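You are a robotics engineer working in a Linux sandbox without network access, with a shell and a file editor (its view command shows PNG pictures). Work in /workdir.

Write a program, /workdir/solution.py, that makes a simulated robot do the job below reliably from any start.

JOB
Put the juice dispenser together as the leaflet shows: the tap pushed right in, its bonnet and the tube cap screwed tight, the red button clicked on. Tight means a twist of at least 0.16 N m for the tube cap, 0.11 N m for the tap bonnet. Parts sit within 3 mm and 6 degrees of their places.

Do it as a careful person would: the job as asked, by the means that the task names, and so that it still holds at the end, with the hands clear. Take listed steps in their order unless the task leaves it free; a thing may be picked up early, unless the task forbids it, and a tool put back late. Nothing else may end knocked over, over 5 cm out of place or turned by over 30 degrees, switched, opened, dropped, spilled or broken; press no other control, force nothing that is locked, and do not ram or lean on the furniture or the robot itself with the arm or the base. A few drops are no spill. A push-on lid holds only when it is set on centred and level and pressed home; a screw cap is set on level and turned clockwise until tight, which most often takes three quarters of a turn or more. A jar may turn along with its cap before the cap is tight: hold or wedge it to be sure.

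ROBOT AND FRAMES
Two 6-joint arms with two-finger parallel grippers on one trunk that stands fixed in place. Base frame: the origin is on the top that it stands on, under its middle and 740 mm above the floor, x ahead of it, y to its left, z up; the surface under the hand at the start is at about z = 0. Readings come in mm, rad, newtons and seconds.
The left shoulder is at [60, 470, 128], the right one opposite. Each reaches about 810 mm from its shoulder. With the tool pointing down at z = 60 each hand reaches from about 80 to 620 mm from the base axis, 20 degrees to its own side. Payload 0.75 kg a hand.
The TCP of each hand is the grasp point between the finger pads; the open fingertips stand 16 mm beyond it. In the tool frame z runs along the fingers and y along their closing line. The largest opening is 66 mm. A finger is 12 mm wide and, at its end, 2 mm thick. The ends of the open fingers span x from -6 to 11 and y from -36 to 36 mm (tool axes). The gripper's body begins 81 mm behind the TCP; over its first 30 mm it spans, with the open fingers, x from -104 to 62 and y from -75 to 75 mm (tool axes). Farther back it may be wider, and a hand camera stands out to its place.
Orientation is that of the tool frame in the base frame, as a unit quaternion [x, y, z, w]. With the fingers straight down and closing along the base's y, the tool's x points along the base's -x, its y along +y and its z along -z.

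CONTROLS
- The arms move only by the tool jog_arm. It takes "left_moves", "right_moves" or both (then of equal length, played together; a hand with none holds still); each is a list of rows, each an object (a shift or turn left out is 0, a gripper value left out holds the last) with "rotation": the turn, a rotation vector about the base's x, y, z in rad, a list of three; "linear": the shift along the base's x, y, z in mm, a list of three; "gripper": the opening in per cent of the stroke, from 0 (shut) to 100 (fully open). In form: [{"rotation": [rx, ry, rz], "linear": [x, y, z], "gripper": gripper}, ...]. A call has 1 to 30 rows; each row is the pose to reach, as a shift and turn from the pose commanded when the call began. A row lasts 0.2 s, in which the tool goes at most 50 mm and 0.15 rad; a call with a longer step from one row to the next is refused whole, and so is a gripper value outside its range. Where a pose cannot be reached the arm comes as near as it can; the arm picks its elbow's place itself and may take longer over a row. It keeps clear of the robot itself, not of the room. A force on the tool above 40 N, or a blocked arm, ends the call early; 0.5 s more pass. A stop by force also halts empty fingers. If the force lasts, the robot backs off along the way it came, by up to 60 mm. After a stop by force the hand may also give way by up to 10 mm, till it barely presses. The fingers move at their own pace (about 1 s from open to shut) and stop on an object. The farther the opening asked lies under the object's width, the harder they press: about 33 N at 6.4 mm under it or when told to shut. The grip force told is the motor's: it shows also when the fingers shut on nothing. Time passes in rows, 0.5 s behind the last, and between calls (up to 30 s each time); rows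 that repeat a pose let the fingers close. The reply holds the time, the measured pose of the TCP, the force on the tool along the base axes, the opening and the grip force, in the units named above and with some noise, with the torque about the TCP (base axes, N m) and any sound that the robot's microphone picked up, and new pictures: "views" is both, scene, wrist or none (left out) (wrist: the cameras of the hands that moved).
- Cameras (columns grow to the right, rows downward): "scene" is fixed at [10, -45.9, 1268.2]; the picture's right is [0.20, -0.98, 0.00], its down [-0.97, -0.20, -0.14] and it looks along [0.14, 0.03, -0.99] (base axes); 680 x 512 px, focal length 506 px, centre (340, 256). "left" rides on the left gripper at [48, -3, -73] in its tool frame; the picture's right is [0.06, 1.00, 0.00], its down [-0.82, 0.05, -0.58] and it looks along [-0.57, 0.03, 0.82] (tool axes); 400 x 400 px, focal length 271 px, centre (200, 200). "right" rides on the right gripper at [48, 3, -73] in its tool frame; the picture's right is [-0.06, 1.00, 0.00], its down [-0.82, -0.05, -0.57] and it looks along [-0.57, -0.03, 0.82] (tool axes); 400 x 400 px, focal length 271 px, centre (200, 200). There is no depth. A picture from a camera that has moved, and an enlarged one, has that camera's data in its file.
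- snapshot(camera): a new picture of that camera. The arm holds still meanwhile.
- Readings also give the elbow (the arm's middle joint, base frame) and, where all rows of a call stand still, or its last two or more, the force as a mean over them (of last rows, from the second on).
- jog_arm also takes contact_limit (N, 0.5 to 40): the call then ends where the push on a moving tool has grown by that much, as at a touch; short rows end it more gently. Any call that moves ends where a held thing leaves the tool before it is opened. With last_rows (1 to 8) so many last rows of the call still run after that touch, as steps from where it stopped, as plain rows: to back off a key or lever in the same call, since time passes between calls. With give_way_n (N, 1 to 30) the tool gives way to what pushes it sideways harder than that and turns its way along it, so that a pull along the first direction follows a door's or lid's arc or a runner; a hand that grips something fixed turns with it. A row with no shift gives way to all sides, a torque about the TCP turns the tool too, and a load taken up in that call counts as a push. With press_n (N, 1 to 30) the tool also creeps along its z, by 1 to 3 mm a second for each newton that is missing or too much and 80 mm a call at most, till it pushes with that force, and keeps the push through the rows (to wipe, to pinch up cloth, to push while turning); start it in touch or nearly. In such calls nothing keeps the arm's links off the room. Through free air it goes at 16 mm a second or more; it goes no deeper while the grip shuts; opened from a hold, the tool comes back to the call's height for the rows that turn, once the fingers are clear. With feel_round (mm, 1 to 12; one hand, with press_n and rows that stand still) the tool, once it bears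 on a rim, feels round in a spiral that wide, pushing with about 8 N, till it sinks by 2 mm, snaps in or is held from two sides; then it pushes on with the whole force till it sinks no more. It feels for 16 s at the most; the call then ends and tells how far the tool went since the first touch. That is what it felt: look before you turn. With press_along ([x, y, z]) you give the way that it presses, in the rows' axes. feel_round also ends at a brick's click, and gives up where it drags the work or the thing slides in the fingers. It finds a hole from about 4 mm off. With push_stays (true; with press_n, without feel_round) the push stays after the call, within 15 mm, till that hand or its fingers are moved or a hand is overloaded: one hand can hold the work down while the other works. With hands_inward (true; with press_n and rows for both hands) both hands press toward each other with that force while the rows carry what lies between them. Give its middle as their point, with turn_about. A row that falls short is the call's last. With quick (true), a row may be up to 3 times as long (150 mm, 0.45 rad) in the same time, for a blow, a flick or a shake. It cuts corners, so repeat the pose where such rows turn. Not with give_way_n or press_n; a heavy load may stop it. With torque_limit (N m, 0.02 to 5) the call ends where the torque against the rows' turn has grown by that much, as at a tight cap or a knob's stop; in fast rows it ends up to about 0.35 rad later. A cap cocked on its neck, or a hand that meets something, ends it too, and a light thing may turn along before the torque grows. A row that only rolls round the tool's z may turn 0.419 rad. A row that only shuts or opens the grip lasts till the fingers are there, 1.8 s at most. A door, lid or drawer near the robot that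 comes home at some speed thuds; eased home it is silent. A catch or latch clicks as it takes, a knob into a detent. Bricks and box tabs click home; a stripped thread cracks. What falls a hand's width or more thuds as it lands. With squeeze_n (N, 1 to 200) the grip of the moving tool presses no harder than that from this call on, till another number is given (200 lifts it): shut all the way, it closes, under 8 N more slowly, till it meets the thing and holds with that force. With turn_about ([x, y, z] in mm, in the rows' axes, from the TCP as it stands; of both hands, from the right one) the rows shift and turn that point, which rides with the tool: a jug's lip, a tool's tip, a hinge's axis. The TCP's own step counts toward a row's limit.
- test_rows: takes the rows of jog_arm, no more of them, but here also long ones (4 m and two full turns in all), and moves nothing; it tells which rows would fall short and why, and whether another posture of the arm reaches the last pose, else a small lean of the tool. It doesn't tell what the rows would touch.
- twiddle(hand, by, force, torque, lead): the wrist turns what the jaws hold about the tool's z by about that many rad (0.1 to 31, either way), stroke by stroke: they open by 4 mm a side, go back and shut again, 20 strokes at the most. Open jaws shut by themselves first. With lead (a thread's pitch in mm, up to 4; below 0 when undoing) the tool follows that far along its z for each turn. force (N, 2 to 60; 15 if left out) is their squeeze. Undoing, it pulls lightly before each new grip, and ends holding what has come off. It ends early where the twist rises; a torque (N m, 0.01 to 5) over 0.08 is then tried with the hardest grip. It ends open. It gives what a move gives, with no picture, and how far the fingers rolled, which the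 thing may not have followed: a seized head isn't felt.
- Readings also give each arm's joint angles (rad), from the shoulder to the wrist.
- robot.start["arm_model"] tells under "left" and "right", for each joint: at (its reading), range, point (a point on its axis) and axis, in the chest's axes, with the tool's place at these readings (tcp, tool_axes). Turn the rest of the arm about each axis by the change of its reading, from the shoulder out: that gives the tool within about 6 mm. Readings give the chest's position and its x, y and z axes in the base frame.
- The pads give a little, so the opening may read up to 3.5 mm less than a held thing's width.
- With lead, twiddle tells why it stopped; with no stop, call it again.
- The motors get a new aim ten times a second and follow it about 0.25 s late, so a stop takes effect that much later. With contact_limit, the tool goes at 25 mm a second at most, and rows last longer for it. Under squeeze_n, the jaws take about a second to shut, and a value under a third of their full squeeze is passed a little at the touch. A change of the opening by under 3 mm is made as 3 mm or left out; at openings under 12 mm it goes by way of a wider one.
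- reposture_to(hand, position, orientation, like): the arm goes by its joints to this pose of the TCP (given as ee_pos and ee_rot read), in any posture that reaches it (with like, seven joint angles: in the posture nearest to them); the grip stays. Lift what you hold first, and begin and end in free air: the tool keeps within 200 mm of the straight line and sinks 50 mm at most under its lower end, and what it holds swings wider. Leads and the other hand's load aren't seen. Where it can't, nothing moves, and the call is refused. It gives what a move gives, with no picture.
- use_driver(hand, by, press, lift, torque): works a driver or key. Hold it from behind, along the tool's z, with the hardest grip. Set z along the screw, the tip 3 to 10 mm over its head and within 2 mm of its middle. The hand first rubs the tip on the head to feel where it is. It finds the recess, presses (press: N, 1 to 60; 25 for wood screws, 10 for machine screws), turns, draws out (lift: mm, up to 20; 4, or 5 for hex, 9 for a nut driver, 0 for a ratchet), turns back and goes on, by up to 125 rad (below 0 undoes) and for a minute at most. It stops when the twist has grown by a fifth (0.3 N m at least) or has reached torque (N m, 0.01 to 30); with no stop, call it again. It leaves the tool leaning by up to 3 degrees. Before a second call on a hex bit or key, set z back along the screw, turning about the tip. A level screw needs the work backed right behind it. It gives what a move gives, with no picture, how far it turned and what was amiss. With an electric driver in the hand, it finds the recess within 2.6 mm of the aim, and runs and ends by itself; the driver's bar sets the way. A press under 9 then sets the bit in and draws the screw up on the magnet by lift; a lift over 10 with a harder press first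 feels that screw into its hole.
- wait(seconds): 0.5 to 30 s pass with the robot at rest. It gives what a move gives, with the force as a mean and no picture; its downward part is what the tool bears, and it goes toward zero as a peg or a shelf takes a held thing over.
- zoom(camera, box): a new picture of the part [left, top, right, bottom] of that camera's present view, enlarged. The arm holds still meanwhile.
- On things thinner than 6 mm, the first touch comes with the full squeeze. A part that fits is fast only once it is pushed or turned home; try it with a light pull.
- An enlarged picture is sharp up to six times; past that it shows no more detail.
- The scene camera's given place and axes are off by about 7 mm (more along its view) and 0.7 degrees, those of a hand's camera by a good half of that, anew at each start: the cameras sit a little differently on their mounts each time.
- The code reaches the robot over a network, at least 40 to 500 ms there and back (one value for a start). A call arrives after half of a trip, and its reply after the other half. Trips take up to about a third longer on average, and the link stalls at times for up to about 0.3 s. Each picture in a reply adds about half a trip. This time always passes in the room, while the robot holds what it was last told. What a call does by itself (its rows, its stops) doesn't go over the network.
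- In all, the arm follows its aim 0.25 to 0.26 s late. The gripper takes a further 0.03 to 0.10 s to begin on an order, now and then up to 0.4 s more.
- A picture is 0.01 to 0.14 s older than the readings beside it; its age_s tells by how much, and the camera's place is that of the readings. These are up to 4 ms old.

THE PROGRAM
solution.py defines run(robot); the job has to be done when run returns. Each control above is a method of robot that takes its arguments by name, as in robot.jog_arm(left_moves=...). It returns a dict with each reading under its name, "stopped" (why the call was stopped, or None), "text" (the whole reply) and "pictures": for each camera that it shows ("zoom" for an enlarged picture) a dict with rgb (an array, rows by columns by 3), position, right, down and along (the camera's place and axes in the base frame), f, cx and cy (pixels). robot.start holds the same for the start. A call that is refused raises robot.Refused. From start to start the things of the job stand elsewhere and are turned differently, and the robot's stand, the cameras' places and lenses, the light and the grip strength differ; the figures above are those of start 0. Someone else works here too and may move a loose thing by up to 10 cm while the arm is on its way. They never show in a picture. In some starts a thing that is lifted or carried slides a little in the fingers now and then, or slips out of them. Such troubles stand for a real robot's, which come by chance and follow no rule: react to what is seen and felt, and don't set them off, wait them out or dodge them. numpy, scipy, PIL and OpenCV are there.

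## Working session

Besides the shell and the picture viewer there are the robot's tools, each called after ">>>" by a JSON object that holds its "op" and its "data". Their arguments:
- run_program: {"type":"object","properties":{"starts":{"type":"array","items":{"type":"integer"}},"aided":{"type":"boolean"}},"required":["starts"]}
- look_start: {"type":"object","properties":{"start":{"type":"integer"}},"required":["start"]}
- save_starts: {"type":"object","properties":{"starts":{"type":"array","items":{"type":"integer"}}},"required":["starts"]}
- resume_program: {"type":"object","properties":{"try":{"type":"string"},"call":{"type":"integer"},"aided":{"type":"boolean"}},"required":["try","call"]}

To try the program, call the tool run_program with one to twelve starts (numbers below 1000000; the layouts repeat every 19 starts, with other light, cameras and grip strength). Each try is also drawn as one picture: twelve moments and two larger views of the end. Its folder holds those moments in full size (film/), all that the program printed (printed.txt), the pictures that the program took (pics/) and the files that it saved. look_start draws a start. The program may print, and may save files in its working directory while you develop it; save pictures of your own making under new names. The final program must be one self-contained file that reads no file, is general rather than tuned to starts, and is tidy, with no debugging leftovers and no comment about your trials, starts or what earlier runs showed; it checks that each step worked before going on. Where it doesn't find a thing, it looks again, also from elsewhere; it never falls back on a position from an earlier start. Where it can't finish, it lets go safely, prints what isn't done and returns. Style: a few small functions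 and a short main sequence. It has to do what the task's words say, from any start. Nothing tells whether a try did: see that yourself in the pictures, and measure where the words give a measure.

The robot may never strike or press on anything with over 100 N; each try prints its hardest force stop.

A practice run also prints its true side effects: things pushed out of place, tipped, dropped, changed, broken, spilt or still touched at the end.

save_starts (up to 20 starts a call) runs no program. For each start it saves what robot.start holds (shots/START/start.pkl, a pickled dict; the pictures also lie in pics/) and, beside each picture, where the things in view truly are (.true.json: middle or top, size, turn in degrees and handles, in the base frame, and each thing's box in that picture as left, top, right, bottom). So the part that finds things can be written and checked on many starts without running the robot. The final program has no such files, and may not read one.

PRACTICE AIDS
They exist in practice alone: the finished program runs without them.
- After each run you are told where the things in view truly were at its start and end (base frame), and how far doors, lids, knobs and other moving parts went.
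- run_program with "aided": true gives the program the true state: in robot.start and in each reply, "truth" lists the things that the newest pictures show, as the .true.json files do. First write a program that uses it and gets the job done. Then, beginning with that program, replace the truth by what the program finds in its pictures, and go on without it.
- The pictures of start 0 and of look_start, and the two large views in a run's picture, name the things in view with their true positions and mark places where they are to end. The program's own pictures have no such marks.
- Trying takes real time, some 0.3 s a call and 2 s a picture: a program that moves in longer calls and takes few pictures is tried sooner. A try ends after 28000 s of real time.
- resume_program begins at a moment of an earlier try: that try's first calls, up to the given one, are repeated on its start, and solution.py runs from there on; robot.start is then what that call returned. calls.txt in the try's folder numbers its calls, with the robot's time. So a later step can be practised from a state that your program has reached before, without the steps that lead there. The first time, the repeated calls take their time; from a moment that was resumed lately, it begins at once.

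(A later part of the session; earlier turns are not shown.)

```bash
cd /workdir; sed -n 271,520p src/g_steps.py; cat src/h_main.py
```

```text
    pinches = stand.pose @ RING_PINCHES
    moves = (goal @ RING_PINCHES - pinches)[:, :3, 3] * (1, 1, 0)
    levers = (pinches[:, :3, 3] - apply(stand.pose, FOOT_CENTRE)) * (1, 1, 0)
    yaws = np.cross(levers, moves)[:, Z] / (FOOT_RADIUS ** 2 + (levers ** 2).sum(1))
    cost = 10 * np.abs(yaws - to_vector(goal @ inv(stand.pose))[5]) + np.arccos(-pinches[:, Z, Z].clip(-1, 1))
    cost += effort(cell, arm, pinches, [40 * UP], 26, [stand])
    cost += effort(cell, arm, goal @ RING_PINCHES, [40 * UP], 26, [stand])
    if np.isinf(cost.min()):
        raise Trouble('the stand is out of reach')
    pinch, move, yaw = RING_PINCHES[cost.argmin()], moves[cost.argmin()], yaws[cost.argmin()]
    cell.travel(arm, shift(z=40) @ stand.pose @ pinch, 26)
    spot(cell, arm, stand)
    arm.glide(shift(z=5) @ stand.pose @ pinch)
    arm.settle(stand.pose @ pinch, (1.5, 1.5, 1))
    start = arm.pose
    arm.set_gap(0)
    for share in np.linspace(0, 1, int(norm(move) / 20) + 2)[1:]:
        arm.push(nudged(start, share * np.r_[move, 0, 0, yaw]), move / norm(move), 33, 0)
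    arm.relax()
    drawn = arm.pose @ inv(start) @ stand.pose
    cell.put(stand, shift(*drawn[:2, 3], stand.pose[Z, 3]) @ turn(Z, heading(drawn)))
    arm.set_gap(26)
    arm.glide(shift(z=45) @ arm.pose)
    next(views_of(cell, arm, apply(stand.pose, np.array([0, -30, 80])), (260, 340), 1), None)
    spot(cell, arm, stand, 0.2)


def bring_near(cell, stand):
    """Draws the stand, a short way at a time, to where the screw caps can be turned."""
    clear_the_way(cell, stand)
    for _ in range(25):
        goal = workplace(cell)
        length, angle = apart(stand.pose, goal)
        if length < 10 and angle < 0.15:
            return withdraw(cell, cell.left)
        drag(cell, cell.left, stand, between(stand.pose, goal, 80, 0.4)[0])
    raise Trouble('the stand does not come within reach')


def fit_in_stand(cell, thing):
    """Fits a part where the stand is, if an arm can; else draws the stand near and takes the tank out of the way."""
    stand, tank = cell.things['stand'], cell.things['tank']
    if misfit(cell, thing, 0)[0] > 30 and best_carry(cell, thing, thing.pose, *approach(cell, thing)).cost > 5:
        bring_near(cell, stand)
        goal, offsets = approach(cell, thing)
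        if apart(tank.pose, goal)[0] < 230 and np.isinf(best_carry(cell, thing, thing.pose, goal, offsets).cost):
            move_aside(cell, tank, [([Tube(130, 0, 10)], goal)])
    fit(cell, thing)


# ---------------------------------------------------------------- screwing

def free_rolls(cell, arm, foot, gap):
    """The longest run of postures, in clockwise order, in which the upright hand can be around a cap with its foot there."""
    tank = cell.things['tank']
    out = (foot - tank.pose[:3, 3]) * (1, 1, 0)
    # The tank has play in the stand, so its rim may be nearer to the tap than it was seen.
    nearer = foot - out * (1 - TAP_OUT / max(norm(out), TAP_OUT))
    q = np.tile([joints_for(arm.side, shift(*place) @ from_above(9, [0], 0)[0]) for place in (foot, nearer)], (113, 1, 1))
    q[..., 5] = -arm.side * np.linspace(-2.8, 2.8, len(q))[:, None]
    near = [other for other in cell.known() if norm(other.pose[:2, 3] - foot[:2]) < 10 and other is not tank]
    free = (slack(q[:, 0]) > -0.1) & (cell.clearance(arm, q, gap, near).min(1) > 3.5)
    runs = np.split(np.arange(len(q)), np.flatnonzero(np.diff(free)) + 1)
    run = max(runs, key=lambda run: free[run].sum() - 0.02 * abs(run.mean() - len(q) / 2))
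    if free[run].sum() < 8:
        raise Trouble('there is no room to turn the hand')
    return q[run, 0]


def straddle(cell, arm, thing):
    """Brings the open, upright fingers around a fitted part; returns the postures through which they can turn it."""
    rolls = free_rolls(cell, arm, thing.pose[:3, 3], opening(thing, 9))
    for offset in (0, 18 * arm.side, 36), (0, 0, 22):
        cell.travel(arm, shift(*offset) @ chain(arm.side, rolls[len(rolls) // 2])[-1], opening(thing, 12))
        view = look_at_seat(cell, arm, thing, True) or cell.hand_view(arm)
        cell.expect(thing, thing.pose, spread(2, 2, 0.02, 0.01))
        if not cell.sight(view, thing):
            raise Trouble(f'the {thing.name} does not show')
        rolls = free_rolls(cell, arm, thing.pose[:3, 3], opening(thing, 9))
    tool = chain(arm.side, rolls[len(rolls) // 2])[-1]
    arm.settle(shift(z=20) @ tool, (1, 1, 3))
    arm.glide(shift(z=3) @ tool, 5)
    return rolls


def regrip(cell, arm, thing, tool):
    """Opens the fingers around the thing, takes them to the tool pose and shuts them."""
    arm.relax()
    arm.set_gap(opening(thing, 9))
    arm.follow([joints_for(arm.side, tool)])
    arm.settle(tool, (0.8, 0.8, 1))
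    arm.set_gap(0)
    if abs(arm.gap + 1.5 - thing.handle.width) > 4:
        raise Trouble(f'the fingers miss the {thing.name}')


def leave(cell, arm, thing, dip):
    """Lets go of a screwed part, with a dip that frees a finger caught in its flutes, and checks that it is right down."""
    tool = arm.pose
    arm.relax()
    arm.set_gap(opening(thing, 12))
    arm.glide(shift(z=-dip) @ tool, 6)
    arm.glide(shift(z=25) @ tool, 8)
    expect_seated(cell, thing)
    if not is_seated(cell, arm, thing, 0):
        raise Trouble(f'the {thing.name} is not right down')


def tighten(arm, tool, span, torque, force=None):
    """Turns the gripped part clockwise from the tool pose by up to the span; tells whether it took the torque."""
    turned, twists = 0.0, [0, 0]
    while turned < span - 0.02:
        step = min(0.07 if twists[-1] > 0.08 or force else 0.22, span - turned)
        arm.bear(tool @ turn(Z, turned), tool @ turn(Z, turned + step), force)
        turned += step
        twists.append(arm.twist())
        if np.mean(twists[-3:]) > torque or twists[-1] > torque + 0.08:
            return True
    return False


def screw_bonnet(cell, bonnet):
    arm = cell.left
    rolls = straddle(cell, arm, bonnet)
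    tool, span = chain(arm.side, rolls[0])[-1], abs(rolls[-1, 5] - rolls[0, 5])
    left = max(misfit(cell, bonnet, 0)[1], 0)
    for turned in np.arange(0, 10 * PI, span):
        regrip(cell, arm, bonnet, shift(z=-min(turned / PI, left)) @ tool)
        if tighten(arm, shift(z=-min(turned / PI, left)) @ tool, span, 0.175):
            return leave(cell, arm, bonnet, 2)
    raise Trouble('the bonnet does not come tight')


def wedge(cell, arm, cap, tool):
    """Leans the tube till its foot jams in the socket and turns the cap on; tells whether it came tight."""
    foot = cell.things['tube'].pose[:3, 3]
    inward = SHOULDER[arm.side] - foot
    pivot = shift(*foot) @ turn(Z, np.arctan2(inward[Y], inward[X])) @ shift(x=20)
    leans = pivot @ turn(Y, np.radians([0, 0, 0, 0, 3, 6, 8, 10, 11, 12, 13])) @ inv(pivot) @ tool
    regrip(cell, arm, cap, tool)
    for last, pose in zip(leans, leans[1:]):
        arm.bear(last, pose, 12)
    tight = tighten(arm, leans[-1], 1.1, 0.235, 12)
    arm.relax()
    leans = leans[:2:-1] @ turn(Z, to_vector(inv(leans[-1]) @ arm.pose)[5])
    for last, pose in zip(leans, leans[1:]):
        arm.bear(last, pose, 8)
    return tight


def right_tube(cell, tube):
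    """Looks whether the fitted tube has tipped against the tank's rim, and stands it up again if so."""
    arm, cap, foot = cell.left, cell.things['cap'], seat_of(cell, tube)[0]
    top = cap if norm(cap.pose[:2, 3] - foot[:2, 3]) < 50 else tube
    uprights = foot @ turns(24) @ (SEATS['cap'].place if top is cap else np.eye(4))
    leans = foot @ turns(24) @ shift(x=17) @ turn(Y, 0.35 if top is cap else 0.39) @ shift(x=-20) @ inv(foot) @ uprights[0]
    for view in views_of(cell, arm, apply(foot, 120 * UP), (190, 230), 1):
        guesses = [cell.survey.preview(view.stance, pose) for pose in (*leans, uprights[0])]
        k = np.argmax([cell.match(view, top, guess, doubt + spread(3, 2, 0.03, 0.01)).score for guess, doubt in guesses])
        if k < len(leans):
            tube.pose, top.pose, top.handle = leans[k] @ inv(uprights[0]) @ foot, leans[k], HANDLES[top.name]
            grasps = np.concatenate([half @ top.handle.grasps for half in turns(2)])
            cost = sum(effort(cell, arm, pose @ grasps, LIFT, opening(top, 10), [tube, top]) + (pose @ grasps)[:, Z, Z]
                       for pose in (leans[k], uprights[k]))
            seize(cell, arm, top, grasps[cost.argmin()])
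            arm.glide(shift(z=2) @ uprights[k] @ inv(arm.grip), 5)
            arm.push(uprights[k] @ inv(arm.grip), -UP, 8, 6)
            release(cell, arm, 31)
            tube.pose, top.pose, tube.base = foot, uprights[0], cell.things['tank']


def screw_cap(cell, cap):
    """Runs the cap down while pressing the tube against its socket, and then tightens it with the tube wedged."""
    arm = cell.left
    rolls = straddle(cell, arm, cap)
    left, span = max(misfit(cell, cap, 0)[1], 0), abs(rolls[-1, 5] - rolls[0, 5])
    for turned in np.arange(0, 4.6 * PI, span):
        tool = shift(z=-min(1.5 * turned / PI, left)) @ chain(arm.side, rolls[0])[-1]
        regrip(cell, arm, cap, tool)
        poses = tool @ turn(Z, np.r_[0, 0, np.arange(0, span, 0.4)])
        for last, pose in zip(poses, poses[1:]):
            arm.bear(last, pose, 13)
            if arm.twist() > 0.2:
                break
    tool = shift(z=-left) @ chain(arm.side, rolls[np.abs(rolls[:, 5] - 0.4 * arm.side).argmin()])[-1]
    if not any(wedge(cell, arm, cap, tool) for _ in range(10)):
        raise Trouble('the cap does not come tight')
    leave(cell, arm, cap, 10)


# ---------------------------------------------------------------- the tap

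def push_home(cell, tap):
    """Takes the fitted tap from above, pushes it right in and swings the tank to the middle of its notch."""
    arm, stand = cell.left, cell.things['stand']

    def tool():
        rolls = free_rolls(cell, arm, apply(tap.pose, 11 * UP), 46)
        return chain(arm.side, rolls[len(rolls) // 2])[-1]

    cell.travel(arm, shift(z=50) @ tool(), 46)
    cell.sight(cell.hand_view(arm, tap.pose[:3, 3], 2), tap)
    arm.settle(shift(z=40) @ tool(), (1.5, 1.5, 6))
    arm.glide(shift(z=4) @ tool(), 6)
    arm.settle(tool(), (1, 1, 1.5))
    arm.set_gap(0)
    out, aside = seat_of(cell, tap)[1], apply(inv(stand.pose), tap.pose[:3, 3])[X]
    middle = shift(*-aside * stand.pose[:3, X]) @ tool() @ turn(Z, aside / TAP_OUT)
    arm.push(middle, -out, max(arm.force @ out, 3) + 8, 20)
    arm.relax()
    # The tap comes out easily, so the hand must not move outward any more.
    arm.settle(shift(*-(arm.error(middle)[:3] @ out + 0.5) * out) @ middle, (1, 1, 3))
    arm.relax()
    arm.set_gap(46)
    arm.glide(shift(z=45) @ arm.pose)
    cell.put(tap.base, stand.pose @ SEATS['tank'].place)
    cell.put(tap, tap.base.pose @ SEATS['tap'].place)


def fit_tap(cell, tap):
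    """Fits the tap; one that already sticks in its spigot only needs pushing home."""
    if not tap.base:
        return fit(cell, tap)
    square_up(cell, tap)


def square_up(cell, tap):
    """Works the tap till it is seen to be right in and in the middle of the stand's front."""
    for _ in range(3):
        seated = is_seated(cell, cell.left, tap, 0)
        if not tap.base:
            raise Trouble('the tap does not show in its spigot')
        aside = apply(inv(cell.things['stand'].pose), tap.pose[:3, 3])[X]
        if seated and abs(aside) < 2.2 and misfit(cell, tap, 0)[1] < 1.8:
            return
        push_home(cell, tap)
    raise Trouble('the tap does not stay right in and straight')


def check_tap(cell, tap):
    """Squares up the finished tap, which the screwing may have drawn out or swung aside."""
    tap.model = WHOLE_TAP
    for name in ON_TAP:
        cell.things[name].pose = cell.things[name].base = None
    cell.put(tap, cell.things['stand'].pose @ SEATS['tank'].place @ SEATS['tap'].place)
    square_up(cell, tap)


# ---------------------------------------------------------------- the job

def free_hands(cell):
    """Lays down what the hands still hold and parks the arms."""
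    for arm in sorted(cell.arms, key=lambda arm: not arm.held):
        arm.relax()
        if not arm.grips:
            arm.held = None
            arm.set_gap(arm.gap + 12)
        withdraw(cell, arm)
    for arm in cell.arms:
        if arm.held:
            lay_by(cell, arm)


def recover(cell):
    """Frees the hands after a mishap and finds out where the stand and the thing last handled have got to."""
    free_hands(cell)
    stand, thing = cell.things['stand'], cell.focus
    cell.expect(stand, stand.pose, on_table(stand.pose, 10, 0.2))
    views = views_of(cell, nearest_arm(cell, stand), apply(stand.pose, np.array([0, -30, 80])), (300, 400), 2)
    if not sum(cell.sight(view, stand) for view in views):
        find(cell, stand)
    park(cell)
    if cell.things['tube'].base and thing.name != 'lid':
        right_tube(cell, cell.things['tube'])
        park(cell)
    if thing is not stand:
        cell.expect(thing, thing.pose, spread(4, 3, 0.06, 0.08))
        if not inspect(cell, nearest_arm(cell, thing), [thing]):
            find(cell, thing)


def persist(cell, action, thing):
    """Does a step and parks the arms, starting over when it goes wrong."""
    cell.focus = thing
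    for attempt in range(5):
        try:
            if attempt:
                recover(cell)
                park(cell)
            action(cell, thing)
            return park(cell)
        except Trouble as trouble:
            print(f'{thing.name}: {trouble}')
    raise Trouble(f'too much goes wrong with the {thing.name}')


def park(cell):
    for arm in cell.arms:
        withdraw(cell, arm)


STEPS = [('fit the drip pan', fit_in_stand, 'pan'), ('fit the drip grid', fit_in_stand, 'grid'),
         ('fit the cooling block', fit_in_stand, 'block'), ('bring the stand within reach', bring_near, 'stand'),
         ('fit the tank', fit, 'tank'), ('push the tap in', fit_tap, 'tap'), ('fit the plunger', fit, 'plunger'),
         ('set the bonnet on', fit, 'bonnet'), ('screw the bonnet tight', screw_bonnet, 'bonnet'),
         ('click the button on', fit, 'button'), ('fit the ice tube', fit, 'tube'),
         ('set the cap on', fit, 'cap'), ('screw the cap tight', screw_cap, 'cap'),
         ('square the tap up', check_tap, 'tap'), ('put the lid on', fit, 'lid')]


def let_go(cell):
    """Frees the hands; what cannot be laid on a free spot is lowered onto whatever is below it."""
    with suppress(Trouble):
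        free_hands(cell)
    for arm in cell.arms:
        with suppress(Trouble):
            if arm.held:
                arm.push(shift(z=-arm.pose[Z, 3]) @ arm.pose, -UP, 14, 0)
                release(cell, arm, 50)


def run(robot):
    cell, to_do = Cell(robot), list(STEPS)
    try:
        look_around(cell)
        while to_do:
            _, action, name = to_do[0]
            persist(cell, action, cell.things[name])
            to_do.pop(0)
    except Trouble as trouble:
        let_go(cell)
        print(f'Stopped: {trouble}. Not done:', ', '.join(step[0] for step in to_do))
```

```bash
cd /workdir; cat src/c_vision.py; cat dev/dbg.py dev/full.py dev/sm dev/lg
```

```text
# ---------------------------------------------------------------- pictures

# Where a picture was taken from: the arm's side, its joints, and the camera's pose in the tool frame.
Stance = namedtuple('Stance', 'side q mount')


class View:
    """A picture from a hand's camera."""

    def __init__(self, picture, arm):
        self.rgb, self.f = picture['rgb'], picture['f']
        self.centre = np.array([picture['cx'], picture['cy']]) - 0.5
        self.size = np.array(self.rgb.shape[1::-1])
        self.image = cv2.GaussianBlur(16 * np.sqrt(self.rgb.astype(np.float32) + 8), (0, 0), 0.7)
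        u, _, v = np.linalg.svd(np.c_[picture['right'], picture['down'], picture['along']])
        camera = shift(*picture['position'])
        camera[:3, :3] = u @ v
        self.stance = Stance(arm.side, arm.q, inv(arm.reading) @ camera)
        self.mask = np.zeros(self.rgb.shape[:2], np.uint8)
        self.blockers, self.jaws, self.maps, self.table = [], None, None, None

    def pixels(self, points):
        return self.centre + self.f * points[..., :2] / np.maximum(points[..., 2:], 1)

    def rays(self, pixels):
        return np.concatenate([(pixels - self.centre) / self.f, np.ones_like(pixels[..., :1])], -1)

    def cover(self, points):
        """Masks the convex body with these corners, given in the camera's frame."""
        corners = np.clip(self.pixels(points), -1e4, 1e4).astype(np.int32)
        cv2.fillConvexPoly(self.mask, cv2.convexHull(corners), 1)

    def shows(self, points):
        """Which points, in the camera's frame, are in the picture and behind nothing known."""
        uv = self.pixels(points)
        ok = (points[:, Z] > 10) & (uv > 2).all(1) & (uv < self.size - 3).all(1)
        ok[ok] = (self.mask[uv[ok, 1].astype(int), uv[ok, 0].astype(int)] == 0) | (distance(*self.jaws, points[ok]) < 0)
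        for model, pose in self.blockers:
            into = inv(pose)
            ok[ok] = ~hidden(model, into[:3, 3], apply(into, points[ok]), 0.3)
        return ok

    def project(self, model, pose, spacing=4):
        """A model's edge points that show: in its own frame, in the camera's and in the picture, with their normals."""
        own, ways, dark = outline(model, inv(pose)[:3, 3], spacing * max(norm(pose[:3, 3]), 60) / self.f)
        points = apply(pose, own)
        uv, ok = self.pixels(points), self.shows(points)
        along = self.pixels(points + 0.1 * ways @ pose[:3, :3].T) - uv
        normals = along[:, ::-1] * (-1, 1) / (norm(along, axis=1, keepdims=True) + 1e-12)
        return own[ok], points[ok], uv[ok], normals[ok], dark[ok]

    def sample(self, uv):
        uv = uv.astype(np.float32)
        return cv2.remap(self.image, uv[..., 0], uv[..., 1], cv2.INTER_LINEAR, borderMode=cv2.BORDER_REPLICATE)

    def nearest_edges(self, uv, normals, dark, reach):
        """For each point the offset to the likeliest edge along its normal, and a weight."""
        steps = np.arange(-reach - 1, reach + 1.01, 0.5)
        across = uv[:, None] + steps[:, None] * normals[:, None]
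        along = normals[:, None, ::-1] * (1, -1)
        profile = np.mean([self.sample(across + k * along) for k in (-1.5, 0, 1.5)], axis=0)
        rise = profile[:, 2:] - profile[:, :-2]
        slope = norm(rise, axis=2) * ~(dark[:, None] & (rise.sum(2) < 0))
        before, here, after = slope[:, :-2], slope[:, 1:-1], slope[:, 2:]
        merit = ((here >= before) & (here > after)) * here / (here + 12) * np.exp(-1.4 * (steps[2:-2] / reach) ** 2)
        best = np.arange(len(uv)), merit.argmax(1)
        a, b, c = before[best], here[best], after[best]
        offset = steps[2:-2][best[1]] + 0.5 * np.clip(0.5 * (a - c) / np.minimum(a - 2 * b + c, -1e-6), -0.5, 0.5)
        return offset, (merit[best] > 0) * b * b / (b * b + 36)


def edge_maps(image, blur):
    """How clearly each pixel lies on an edge whose normal has one of eight directions."""
    gx, gy = cv2.Sobel(image, cv2.CV_32F, 1, 0) / 8, cv2.Sobel(image, cv2.CV_32F, 0, 1) / 8
    xx, xy, yy = (gx * gx).sum(2), (gx * gy).sum(2), (gy * gy).sum(2)
    maps = []
    for a in circle(16)[:8]:
        energy = np.float32(np.cos(a) ** 2 * xx + np.sin(2 * a) * xy + np.sin(a) ** 2 * yy)
        clear = (energy / (xx + yy + 1e-3)) ** 4 * energy / (energy + 50)
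        maps.append(cv2.GaussianBlur(cv2.dilate(clear, np.ones((3, 3))), (0, 0), blur))
    return maps


def direction_bins(normals):
    return np.round(np.arctan2(normals[:, 1], normals[:, 0]) * 8 / PI).astype(int) % 8


def peaks(scores, count, spacing):
    scores = scores.copy()
    for _ in range(count):
        v, u = np.unravel_index(scores.argmax(), scores.shape)
        yield u, v, scores[v, u]
        scores[max(0, v - spacing):v + spacing + 1, max(0, u - spacing):u + spacing + 1] = -np.inf


def likely_shifts(view, model, pose, radius):
    """The picture shifts within the radius at which the model's outline matches best."""
    _, _, uv, normals, _ = view.project(model, pose, 6)
    if view.maps is None:
        view.maps = [np.where(view.mask, 0.15, m) for m in edge_maps(view.image, 1.5)]
    maps = [np.pad(m, radius, constant_values=0.15) for m in view.maps]
    scores = np.zeros((2 * radius + 1, 2 * radius + 1))
    for (u, v), k in zip(np.round(uv).astype(int), direction_bins(normals)):
        scores += maps[k][v:v + 2 * radius + 1, u:u + 2 * radius + 1]
    return [np.array([u, v]) - radius for u, v, _ in peaks(scores, 3, 4)]


SIZE_ERROR = 0.2


class Fit:
    """A model's pose in the camera's frame, refined on the picture's edges from an uncertain guess."""

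    def __init__(self, view, model, guess, covariance, start, reach, jump=None):
        self.pose, self.score, self.count, self.surprise, self.settled = start, 0.0, 0, 0.0, False
        prior = inv(covariance)
        for radius in [r for r in (12, 9, 7, 5, 4, 3) if r <= reach] + [2.5, 2, 1.5]:
            own, points, uv, normals, dark = view.project(model, self.pose)
            if len(uv) < 10:
                return
            slope = np.c_[normals, -(normals * points[:, :2]).sum(1) / points[:, Z]] * view.f / points[:, Z:]
            slope = slope @ self.pose[:3, :3]
            jacobian = np.c_[slope, np.cross(own, slope)]
            if jump is None:
                offset, weight = view.nearest_edges(uv, normals, dark, radius)
            else:
                offset, weight, jump = normals @ jump, np.full(len(uv), 0.03), None
            misfit = offset * (weight[0] != 0.03)
            depth = np.r_[own.mean(0) - inv(self.pose)[:3, 3], 0, 0, 0] * SIZE_ERROR * view.f / norm(uv.std(0)) / points[:, Z].mean()
            for _ in range(4):
                weighted = jacobian.T * (weight / (1 + (misfit / (0.4 * radius)) ** 2) ** 2)
                damped = np.linalg.solve(np.eye(6) + weighted @ jacobian @ np.outer(depth, depth), weighted)
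                information, pull = damped @ jacobian, damped @ offset
                step = np.linalg.solve(information + prior, pull - prior @ to_vector(inv(guess) @ self.pose))
                misfit = offset - jacobian @ step
            self.pose = self.pose @ to_pose(step)
        self.information, self.pull = information, pull - information @ step
        self.count, self.score = len(uv), float(np.mean(weight * np.exp(-misfit ** 2)))
        error = to_vector(inv(guess) @ self.pose)
        self.surprise = float(np.sqrt(error @ prior @ error))

    def merit(self):
        return self.score * np.exp(-0.008 * self.surprise ** 2)


def best_fit(view, model, guess, covariance, lever, lookalikes):
    """Fits the model, searching as widely as the covariance of the guess calls for; its turn shows at the lever's end."""
    scatter, scale = guess[:3, :3] @ covariance[:3, :3] @ guess[:3, :3].T, view.f / max(guess[Z, 3], 50)
    radius = int(3 * np.sqrt(scatter[X, X] + scatter[Y, Y]) * scale)
    fits = [Fit(view, model, guess, covariance, guess, radius)]
    if radius > 5:
        fits += [Fit(view, model, guess, covariance, guess, radius / 3 + 3, jump)
                 for jump in likely_shifts(view, model, guess, min(radius, 90))]
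    start, swing = max(fits, key=Fit.merit).pose, 3 * np.sqrt(covariance[5, 5])
    for yaw in np.linspace(0, swing, min(int(swing * lever * scale / 12), 8) + 1)[1:]:
        fits += [Fit(view, model, guess, covariance, start @ turn(Z, sign * yaw), 7) for sign in (-1, 1)]
    start = max(fits, key=Fit.merit).pose
    fits += [Fit(view, model, guess, covariance, start @ move, 5) for move in lookalikes
             if (to_vector(move) ** 2 < 100 * np.diag(covariance)).all()]
    return max(fits, key=Fit.merit)


# ---------------------------------------------------------------- searching a picture

TABLE = np.array([(-60, -600), (700, 600)])


def table_grid(corners, step):
    """Points of the table top between two corners, in rows of rising y."""
    x, y = np.meshgrid(*(np.arange(low, high, step) for low, high in np.transpose(corners)))
    return np.stack([x, y, 0 * x], -1)


def table_in(view, camera):
    """The points of the table top that the view shows from steeply enough."""
    view.blockers, spots = [], table_grid(TABLE, 20).reshape(-1, 3)
    return spots[view.shows(apply(inv(camera), spots)) & (norm(spots - camera[:3, 3], axis=1) < 1.8 * camera[Z, 3])]


def colour_maps(image, table):
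    """How clearly each pixel has each colour, judged against the colour of the table."""
    r, g, b = np.moveaxis(2 * np.log(image / table), -1, 0)
    grey = np.minimum(2 * (b - r) - 0.14, 0.7 - (b - r))
    cues = {'blue': b - r - 0.6, 'red': r - g - 0.35, 'dark': np.minimum(-g - 0.45, 0.6 - np.abs(b - r)),
            'grey': np.minimum(grey, g + 0.55), 'pale': np.minimum(grey, g + 0.2), 'wood': np.minimum(2 * (r - b) - 0.18, g + 0.4)}
    return {name: np.clip(0.5 + 4 * cue, 0, 1) for name, cue in cues.items()}


def tint(view, name, pose):
    """How well the colours fit a thing at this pose in the camera's frame."""
    return np.mean([colour_maps(view.sample(view.pixels(apply(pose, at))[None]), view.table)[colour].mean()
                    for colour, at in LOOKS[name][1].items()])


class Overhead:
    """A view redrawn from straight above, in layers for the heights at which a thing's edges lie."""
    CELL, STOREY, BORDER = 2.0, 8.0, 130

    def __init__(self, view, camera):
        self.view, self.camera, self.layers = view, camera, {}
        spots = table_in(view, camera)
        view.table = np.median(view.sample(view.pixels(apply(inv(camera), spots))[None])[0], axis=0)
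        self.middle = spots.mean(0)
        self.ground = table_grid([spots.min(0)[:2] - 20, spots.max(0)[:2] + 20], self.CELL)

    def layer(self, storey):
        if storey not in self.layers:
            uv = self.view.pixels(apply(inv(self.camera), self.ground + (0, 0, storey * self.STOREY))).astype(np.float32)
            image, seen = self.view.sample(uv), cv2.remap(1 - self.view.mask, uv, None, cv2.INTER_NEAREST)
            maps = {**dict(enumerate(edge_maps(image, 1.0))), **colour_maps(image, self.view.table)}
            self.layers[storey] = {key: np.pad(np.uint8(255 * plane * seen), self.BORDER) for key, plane in maps.items()}
        return self.layers[storey]

    def gather(self, keys, points):
        """For each spot of the table the mean of the named maps at these offsets from it."""
        rows, columns = self.ground.shape[:2]
        storeys = np.round(points[:, Z] / self.STOREY).astype(int)
        slant = (self.camera[:2, 3] - self.middle[:2]) / self.camera[Z, 3]
        cells = np.round((points[:, :2] + np.outer(storeys * self.STOREY - points[:, Z], slant)) / self.CELL).astype(int)
        total = np.zeros((rows, columns), np.uint16)
        for key, storey, (u, v) in zip(keys, storeys, cells + self.BORDER):
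            total += self.layer(storey)[key][v:v + rows, u:u + columns]
        return total / np.float32(255 * len(points))

    def candidates(self, name, lifted):
        """The likeliest poses of a thing, each after its score; one that has been lifted may have fallen over."""
        poses, colours = LOOKS[name]
        poses = poses[lifted | (poses[:, Z, Z] > poses[:, Z, Z].max() - 0.5)]
        best, which = np.zeros(self.ground.shape[:2], np.float32), np.zeros(self.ground.shape[:2], int)
        for k, pose in enumerate(poses):
            eye = apply(inv(shift(*self.middle) @ pose), self.camera[:3, 3])
            points, ways, _ = outline(MODELS[name], eye, 3 + EXTENT[name] / 12)
            points, ways = apply(pose, points), ways @ pose[:3, :3].T
            level = np.abs(ways[:, Z]) < 0.9
            scores = self.gather(direction_bins(ways[level, 1::-1] * (1, -1)), points[level])
            scores *= 0.3 + sum(self.gather([colour] * len(at), apply(pose, at)) for colour, at in colours.items()) / len(colours)
            which[scores > best], best = k, np.maximum(best, scores)
        return [(score, shift(*self.ground[v, u]) @ poses[which[v, u]]) for u, v, score in peaks(best, 4, 8)]


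# ---------------------------------------------------------------- calibration

def spread(sideways, up, tilt, yaw):
    """Covariance of a pose in its own frame."""
    return np.diag(np.square([sideways, sideways, up, tilt, tilt, yaw]))


def on_table(pose, sideways, yaw):
    """Covariance of the pose of a thing that rests on the table, whichever side is up."""
    carry = adjoint(inv(pose) @ shift(*pose[:3, 3]))
    return carry @ spread(sideways, 0.4, 0.004, yaw) @ carry.T


class Survey:
    """Least squares over all sightings for joint offsets, camera mounts and resting things.

    The unknowns are six joint offsets and six mount errors for each arm,
    and six more for each place at which a thing has rested.
    """
    SIGMA = np.array(2 * ([0.02, 0.02, 0.02, 0.06, 0.05, 0.01] + [4] * 3 + [0.007] * 3))
    CAMERA_NOISE, MODEL_NOISE = spread(0.5, 0.5, 0.002, 0.002), spread(0.2, 0.5, 0.004, 0.003)

    def __init__(self):
        self.errors, self.covariance = np.zeros(24), np.diag(self.SIGMA ** 2)
        self.places, self.priors, self.sightings = [], [], []

    def offsets(self, side):
        return self.errors[6 - 6 * side:][:6]

    def mount(self, stance):
        return stance.mount @ to_pose(self.errors[12 - 6 * stance.side:][:6])

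    def camera(self, stance):
        """The camera's pose, and how it moves with the calibration errors."""
        side, first, jacobian = stance.side, 6 - 6 * stance.side, np.zeros((6, 24))
        frames = chain(side, stance.q + self.offsets(side))
        pose = frames[-1] @ self.mount(stance)
        for j, axis in enumerate(AXES):
            jacobian[:, first + j] = adjoint(inv(pose) @ frames[j])[:, 3 + axis] * (-side if axis == Z else 1)
        jacobian[:, first + 6:first + 12] = np.eye(6)
        return pose, jacobian

    def add_place(self, pose, covariance):
        self.places.append(pose)
        self.priors.append((pose, inv(covariance)))
        self.covariance = np.pad(self.covariance, (0, 6))
        self.covariance[-6:, -6:] = covariance
        return len(self.places) - 1

    def linearise(self, stance, pose):
        """A pose as the camera should see it, how that moves with the errors and the pose, and the noise left over."""
        camera, jacobian = self.camera(stance)
        pose = inv(camera) @ pose
        carry = adjoint(inv(pose))
        return pose, np.c_[-carry @ jacobian, np.eye(6)], carry @ self.CAMERA_NOISE @ carry.T + self.MODEL_NOISE

    def predict(self, stance, place):
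        """A place as the camera should see it, with its covariance."""
        pose, jacobian, noise = self.linearise(stance, self.places[place])
        unknowns = np.r_[0:24, 24 + 6 * place:30 + 6 * place]
        return pose, jacobian @ self.covariance[np.ix_(unknowns, unknowns)] @ jacobian.T + noise

    def preview(self, stance, pose):
        """The same for a pose that is taken to be exact."""
        pose, jacobian, noise = self.linearise(stance, pose)
        return pose, jacobian[:, :24] @ self.covariance[:24, :24] @ jacobian[:, :24].T + noise

    def solve(self):
        for _ in range(2):
            size = len(self.covariance)
            normal, pull = np.zeros((size, size)), np.zeros(size)
            normal[:24, :24], pull[:24] = np.diag(self.SIGMA ** -2), -self.errors / self.SIGMA ** 2
            for k, (pose, weight) in enumerate(self.priors):
                own = slice(24 + 6 * k, 30 + 6 * k)
                normal[own, own], pull[own] = weight, -weight @ to_vector(inv(pose) @ self.places[k])
            for stance, place, fit in self.sightings:
                pose, jacobian, noise = self.linearise(stance, self.places[place])
                unknowns = np.r_[0:24, 24 + 6 * place:30 + 6 * place]
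                damp = inv(np.eye(6) + fit.information @ noise)
                weight, error = damp @ fit.information, to_vector(inv(pose) @ fit.pose)
                trust = 1 / (1 + error @ weight @ error / 15) if fit.settled else 1
                normal[np.ix_(unknowns, unknowns)] += trust * jacobian.T @ weight @ jacobian
                pull[unknowns] += trust * jacobian.T @ (weight @ error + damp @ fit.pull)
                fit.settled = True
            self.covariance = inv(normal)
            step = self.covariance @ pull
            self.errors += step[:24]
            self.places = [pose @ to_pose(d) for pose, d in zip(self.places, step[24:].reshape(-1, 6))]
import sys,pickle,time,os,traceback; sys.path.insert(0,'/workdir/dev')
import numpy as np, cv2, sol
from sol import *
np.set_printoptions(precision=1,suppress=True,linewidth=220)
NAMES={'dispenser stand':'stand','drip pan':'pan','drip grid':'grid','cooling block':'block','juice tank':'tank','tap body':'tap','valve plunger':'plunger','ice tube':'tube','tank lid':'lid','tap bonnet':'bonnet','tap button':'button','tube cap':'cap','tap holder':'holder','leaflet':'leaflet'}
class S: keep=False; calls=0; n=0; truth={}; log=None; t0=time.time(); cell=None; quiet=0; depth=0; t=0; step=0; last=''
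def log(*a):
    if S.log is None: S.log=open('log.txt','a')
    print(*a,file=S.log,flush=True)
def tpose(t):
    n=NAMES[t['name']]; M=shift(*t['centre'])@turn(Z,np.radians(t['yaw']))
    if n=='tap': return M@(turn(Z,-PI/2)@turn(Y,PI/2) if t['tilt']>45 else np.eye(4))@shift(0,-22,4.3)
    M[2,3]=t['foot_top_z'][0] if t['tilt']<1 else t['centre'][2]-t['size'][2]/2
    return M@shift(y={'stand':44.3,'tank':11.3}.get(n,0))
def note(reply):
    for t in reply.get('truth') or []:
        if t['name'] in NAMES: S.truth[NAMES[t['name']]]=t
def vec(M):
    v=to_vector(M); return np.r_[v[:3],np.degrees(v[3:])]
def overlay(view,model,pose,text='',scale=1.5):
    im=cv2.resize(((view.rgb/255.)**.7*255).astype(np.uint8),None,fx=scale,fy=scale,interpolation=cv2.INTER_CUBIC)
    own,pts,uv,n,_=view.project(model,pose,5)
    for u,v in (uv+.5)*scale-.5: cv2.circle(im,(int(round(u*8)),int(round(v*8))),7,(0,255,0),-1,cv2.LINE_AA,3)
    cv2.putText(im,text,(3,16),0,.55,(255,0,255),1,cv2.LINE_AA); return im
def dump(im,name=''):
    os.makedirs('fit',exist_ok=True); cv2.imwrite('fit/%03d_%s.jpg'%(S.n,name),im[...,::-1],[1,85]); S.n+=1
def wrap(cls,name,after):
    f=getattr(cls,name)
    def g(*a,**k):
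        r=f(*a,**k)
        try: after(r,*a,**k)
        except Exception: log('HookError',traceback.format_exc()[-300:])
        return r
    setattr(cls,name,g)
def on_call(r,cell,control,**k):
    S.calls+=1; note(r); S.cell=cell; S.t=r.get('time_s',S.t)
    extra=' / '.join(l for l in r['text'].split('\n') if l.strip() and not l.startswith(('left_','right_','chest','time_s','truth','pictures')) and 'joints allow a turn' not in l and not l.startswith('stops so far'))
    if control in('snapshot','zoom'): log('   . #%d'%S.calls,control,k['camera']); return
    arms=[a for a in cell.arms if a.name+'_moves' in k or k.get('hand')==a.name] or cell.arms
    for a in arms:
        rows=k.get(a.name+'_moves',[])
        log('   . #%d t%.0f'%(S.calls,S.t),control[:4],a.name[0],len(rows),'g%.0f'%(rows[0]['gripper']*.66) if rows and 'gripper' in rows[0] else '',a.pose[:3,3],'F',a.force.round(),'M',a.moment.tolist(),'gap',a.gap,'lead %.0f'%apart(a.command,a.reading)[0],{x:y for x,y in k.items() if 'moves' not in x} or '')
    if r.get('stopped') or extra: log('  !! #%d'%S.calls,'STOP:',r.get('stopped'),'|',extra[:400])
def report(kind,ok,cell,view,thing,fit,guess):
    W=cell.survey.camera(view.stance)[0]@fit.pose; e=''
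    if thing.name in S.truth:
        Tp=tpose(S.truth[thing.name]); e='vs truth %s'%(vec(inv(Tp)@W) if not thing.round else np.r_[W[:3,3]-Tp[:3,3],np.degrees(W[:2,2]),S.truth[thing.name]['tilt']])
    log('  fit %d %s %s %s %s score %.2f n %d sur %.1f moved'%(S.n,kind,'ok' if ok else 'FAIL','lr'[view.stance.side<0],thing.name,fit.score,fit.count,getattr(fit,'surprise',-1)),vec(inv(guess)@fit.pose),e)
    if S.keep:
        os.makedirs('fit',exist_ok=True); pickle.dump(dict(name=thing.name,rgb=view.rgb,f=view.f,centre=view.centre,mask=view.mask.astype(bool),blockers=[(next((n for n in MODELS if MODELS[n] is m),'tap'),p) for m,p in view.blockers],guess=guess,cov=S.fits[0][2],pose=fit.pose,camera=cell.survey.camera(view.stance)[0],truth=S.truth.get(thing.name),held=kind=='held'),open('fit/p%03d_%s.pkl'%(S.n,thing.name),'wb'))
    dump(overlay(view,thing.model,fit.pose,'%d %s %s %.2f'%(S.n,kind,thing.name,fit.score),1.5),thing.name)
def trace(mod,name):
    f=getattr(mod,name)
    def g(*a,**k):
        log('%s> %s'%('-'*S.depth,name),*[x.name for x in a if hasattr(x,'name')],'#%d t%.0f real %.0f'%(S.calls,S.t,time.time()-S.t0)); S.depth+=1
        try: r=f(*a,**k)
        except Trouble as e:
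            if S.last is not e: log('XXXX',name,'raised:',e,[fr.name for fr in traceback.extract_tb(e.__traceback__) if fr.name!='g'][:8]); S.last=e
            raise
        finally: S.depth-=1
        if isinstance(r,(bool,np.bool_)): log('%s< %s'%('-'*S.depth,name),r)
        return r
    setattr(mod,name,g)
def truth(cell,*names):
    for n in names:
        if n in S.truth:
            t=S.truth[n]; par=SEATS[n].parent if n in SEATS else None
            log('  TRUTH',n,t['centre'],'yaw',t['yaw'],'tilt',t['tilt'],t['foot_top_z'],'in seat',vec(inv(tpose(S.truth[par])@SEATS[n].place)@tpose(t)) if par in S.truth else '')
def checkpoint(cell,name):
    robot,cell.robot=cell.robot,None
    for a in cell.arms: a.lens.maps=None; a.lens.blockers=[]
    pickle.dump((cell,S.calls,S.truth),open(name+'.pkl','wb')); cell.robot=robot
    log('CHECKPOINT',name,'call',S.calls)
def restore(robot,path):
    cell,S.calls,S.truth=pickle.load(open('/workdir/runs/'+path+'.pkl','rb')); cell.robot=robot; S.cell=cell
    for t in cell.things.values():
        new=Thing(t.name); new.__dict__.update({k:v for k,v in t.__dict__.items() if k not in('model','handle')}); t.__dict__.update(new.__dict__)
    return cell
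def install():
    wrap(Cell,'call',on_call); S.fits=[]
    wrap(Cell,'match',lambda fit,cell,view,thing,guess,cov: S.fits.append((fit,guess,cov)))
    sight,held=Cell.sight,Cell.sight_held
    wrap(Arm,'follow',lambda r,a,path,*x,**k: log('   . follow err',(chain(a.side,np.array(path[-1]))[-1]-a.pose)[:3,3],'bias',a.bias))
    st=Arm.settle
    def settle(a,goal,*x):
        n=S.calls; st(a,goal,*x); log('   . settle',S.calls-n,a.error(goal)*(1,1,1,57.3,57.3,57.3))
    Arm.settle=settle
    def s1(cell,view,thing,*a,**k):
        S.fits=[]; ok=sight(cell,view,thing,*a,**k)
        if S.fits: report('rest',ok,cell,view,thing,*S.fits[-1][:2])
        return ok
    def s2(cell,view,arm,*a,**k):
        S.fits=[]; ok=held(cell,view,arm,*a,**k)
        if S.fits: report('held',ok,cell,view,arm.held,min(S.fits,key=lambda f:np.abs(cell.survey.mount(view.stance)@f[0].pose-arm.grip).max() if ok else -f[0].merit())[0],S.fits[0][1]); log('        ',[round(float(f[0].merit()),2) for f in S.fits])
        return ok
    Cell.sight,Cell.sight_held=s1,s2
    def on_line(r,cell,arm,*a):
        t=arm.held; par=SEATS[t.name].parent
        if t.name in WATCHED and t.name in S.truth:
            tip=shift(y=55*(t.name=='tap')); log('  line_up',t.name,vec(inv(cell.things[par].pose@SEATS[t.name].place@tip)@t.pose@tip),'true',vec(inv(tpose(S.truth[par])@SEATS[t.name].place@tip)@tpose(S.truth[t.name])@tip))
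    wrap(sol,'line_up',on_line)
    def on_search(r,cell,views,things,*a):
        for t in things:
            if t.pose is None: log('  search',t.name,'MISSING'); continue
            e=t.pose[:3,3]-tpose(S.truth[t.name])[:3,3] if t.name in S.truth else ''
            log('  search',t.name,t.pose[:3,3],'yaw %.0f'%np.degrees(heading(t.pose)),'err',e)
    wrap(sol,'search',on_search)
    wrap(sol,'is_seated',lambda r,cell,arm,thing,h: (log('  misfit',np.array(sol.misfit(cell,thing,h))*(1,1,57.3,57.3)),truth(cell,thing.name)))
    for n in S.TRACE.split():
        if hasattr(sol,n): trace(sol,n)
S.TRACE='look_around station_views search find calibrate pick release put_down move move_aside fetch enter insert is_seated lay_by brace withdraw drag straddle regrip leave tighten wedge recover fit push_home let_go right_tube'
def drive(robot,resume=None,stop=99,patience=2):
    rec=sol.recover; S.troubles=0
    def recover(cell):
        S.troubles+=1
        if S.troubles>patience: raise Trouble('x')
        rec(cell)
    sol.recover=recover
    install(); note(robot.start); first=getattr(S,"first",0)
    if resume:
        cell=restore(robot,resume); first=int(resume.split('ck')[-1]); sol.Cell=lambda r: setattr(sol,'Cell',Cell) or cell
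        if first>=0: sol.look_around=lambda c: None
    def stepper(k,text,action):
        def act(cell,thing):
            if S.step<=k and S.depth==0: checkpoint(cell,'ck%d'%k); S.step=k+1
            log('=== STEP',k,text,'#%d t%.0f real %.0f'%(S.calls,S.t,time.time()-S.t0))
            return action(cell,thing)
        return act
    sol.STEPS=[(t,stepper(k,t,a),n) for k,(t,a,n) in enumerate(sol.STEPS)][first:stop]
    try: sol.run(robot)
    except Exception: log(traceback.format_exc()); print('CRASH',traceback.format_exc()[-300:]); return
    if S.cell: checkpoint(S.cell,'ck%d'%min(stop,first+len(sol.STEPS)))
    log('END #%d t%.0f real %.0f'%(S.calls,S.t,time.time()-S.t0))
def peek(cell,tag,*names):
    note(cell.robot.snapshot(camera='scene')); S.calls+=1; log('  PEEK',tag); truth(cell,*names)
def drop_once(name,aside=(3,4)):
    ch=sol.check_hold; done=[]
    def check_hold(cell,view,arm):
        if arm.held.name==name and not done:
            done.append(1); h=arm.held; arm.glide(shift(*aside,-10)@arm.pose); arm.set_gap(arm.gap+10); arm.glide(shift(z=20)@arm.pose); arm.set_gap(0); view=cell.hand_view(arm); log('DROPPED'); truth(cell,name)
        return ch(cell,view,arm)
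    sol.check_hold=check_hold
def more_wedges(n):
    w=sol.wedge
    def wedge(cell,arm,cap,tool):
        for k in range(n):
            r=w(cell,arm,cap,tool); cell.hand_view(arm); log('WEDGE',r,arm.pose[:3,3]); truth(cell,'tube','cap')
            if not r: break
        return r
    sol.wedge=wedge
def topple_once(name):
    ch=sol.check_hold; done=[]
    def check_hold(cell,view,arm):
        if arm.held.name==name and not done:
            done.append(1)
            for a in .45,-.45:
                g=arm.pose@turn(Y,a)
                if slack(joints_for(arm.side,g))>0 and cell.clearance(arm,joints_for(arm.side,g),load=arm.load)>5: arm.glide(g); break
            arm.set_gap(arm.gap+20); arm.glide(shift(z=20)@arm.pose); arm.set_gap(0); view=cell.hand_view(arm); log('DROPPED'); peek(cell,'',name)
        return ch(cell,view,arm)
    sol.check_hold=check_hold
def fresh(robot):
    st=dict(robot.start); st['pictures']={n:robot.snapshot(camera=n)['pictures'][n] for n in('left','right')}
    w=robot.wait(seconds=0.5); st.update({k:v for k,v in w.items() if k.startswith(('left_','right_'))})
    robot.start.update(st); return Cell(robot)
def take_over(robot,first,done,lifted,stop=99,patience=6):
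    fresh(robot); la=sol.look_around
    def look_around(c):
        looks=dict(sol.LOOKS)
        for n in done+list(lifted): del sol.LOOKS[n]
        la(c); sol.LOOKS.clear(); sol.LOOKS.update(looks)
        for n in done:
            t=c.things[n]; t.pose=seat_of(c,t)[0]; expect_seated(c,t); t.base=c.things[SEATS[n].parent]
        for n,at in lifted.items():
            t=c.things[n]; t.lifted=True; t.pose=shift(*at); checkpoint(c,'lost_ck%d'%first); sol.find(c,t)
    sol.look_around=look_around; S.first=first
    drive(robot,stop=stop,patience=patience)
import sys; sys.path.insert(0,'/workdir/dev')
from dbg import *
def run(robot):
    S.keep=True; drive(robot,patience=8)
#!/bin/bash
# sm RUNPREFIX : one-screen summary
for d in /workdir/runs/$1*; do echo "## $(basename $d) $(grep ^END $d/log.txt)"
awk '/=== STEP/{s=$3} /XXXX/{sub(/\[.*/,"");print "  s" s, $0} /< enter False/{print "  s" s " enter False"} /STOP: [^N]/{print "  s" s, substr($0,1,110)} /Error/{print} /heard/&&!/snap/{sub(/.*heard/,"");print "  s" s " heard" substr($0,1,40)}' $d/log.txt | uniq -c | cut -c6-150 | head -${2:-12}; done
#!/bin/bash
# lg RUN from to [all]
f=$(ls -d /workdir/runs/*$1* | tail -1)/log.txt
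awk -v a="$2" -v b="$3" '$0~a{p=1} p&&$0~b&&n>0{exit} p{n++;print}' $f | { if [ -n "$4" ]; then cat; else grep -v "^   \. " | grep -v "withdraw"; fi; } | sed 's/  */ /g; s/\[ /[/g; s/ real [0-9]*//' | cut -c1-200
```

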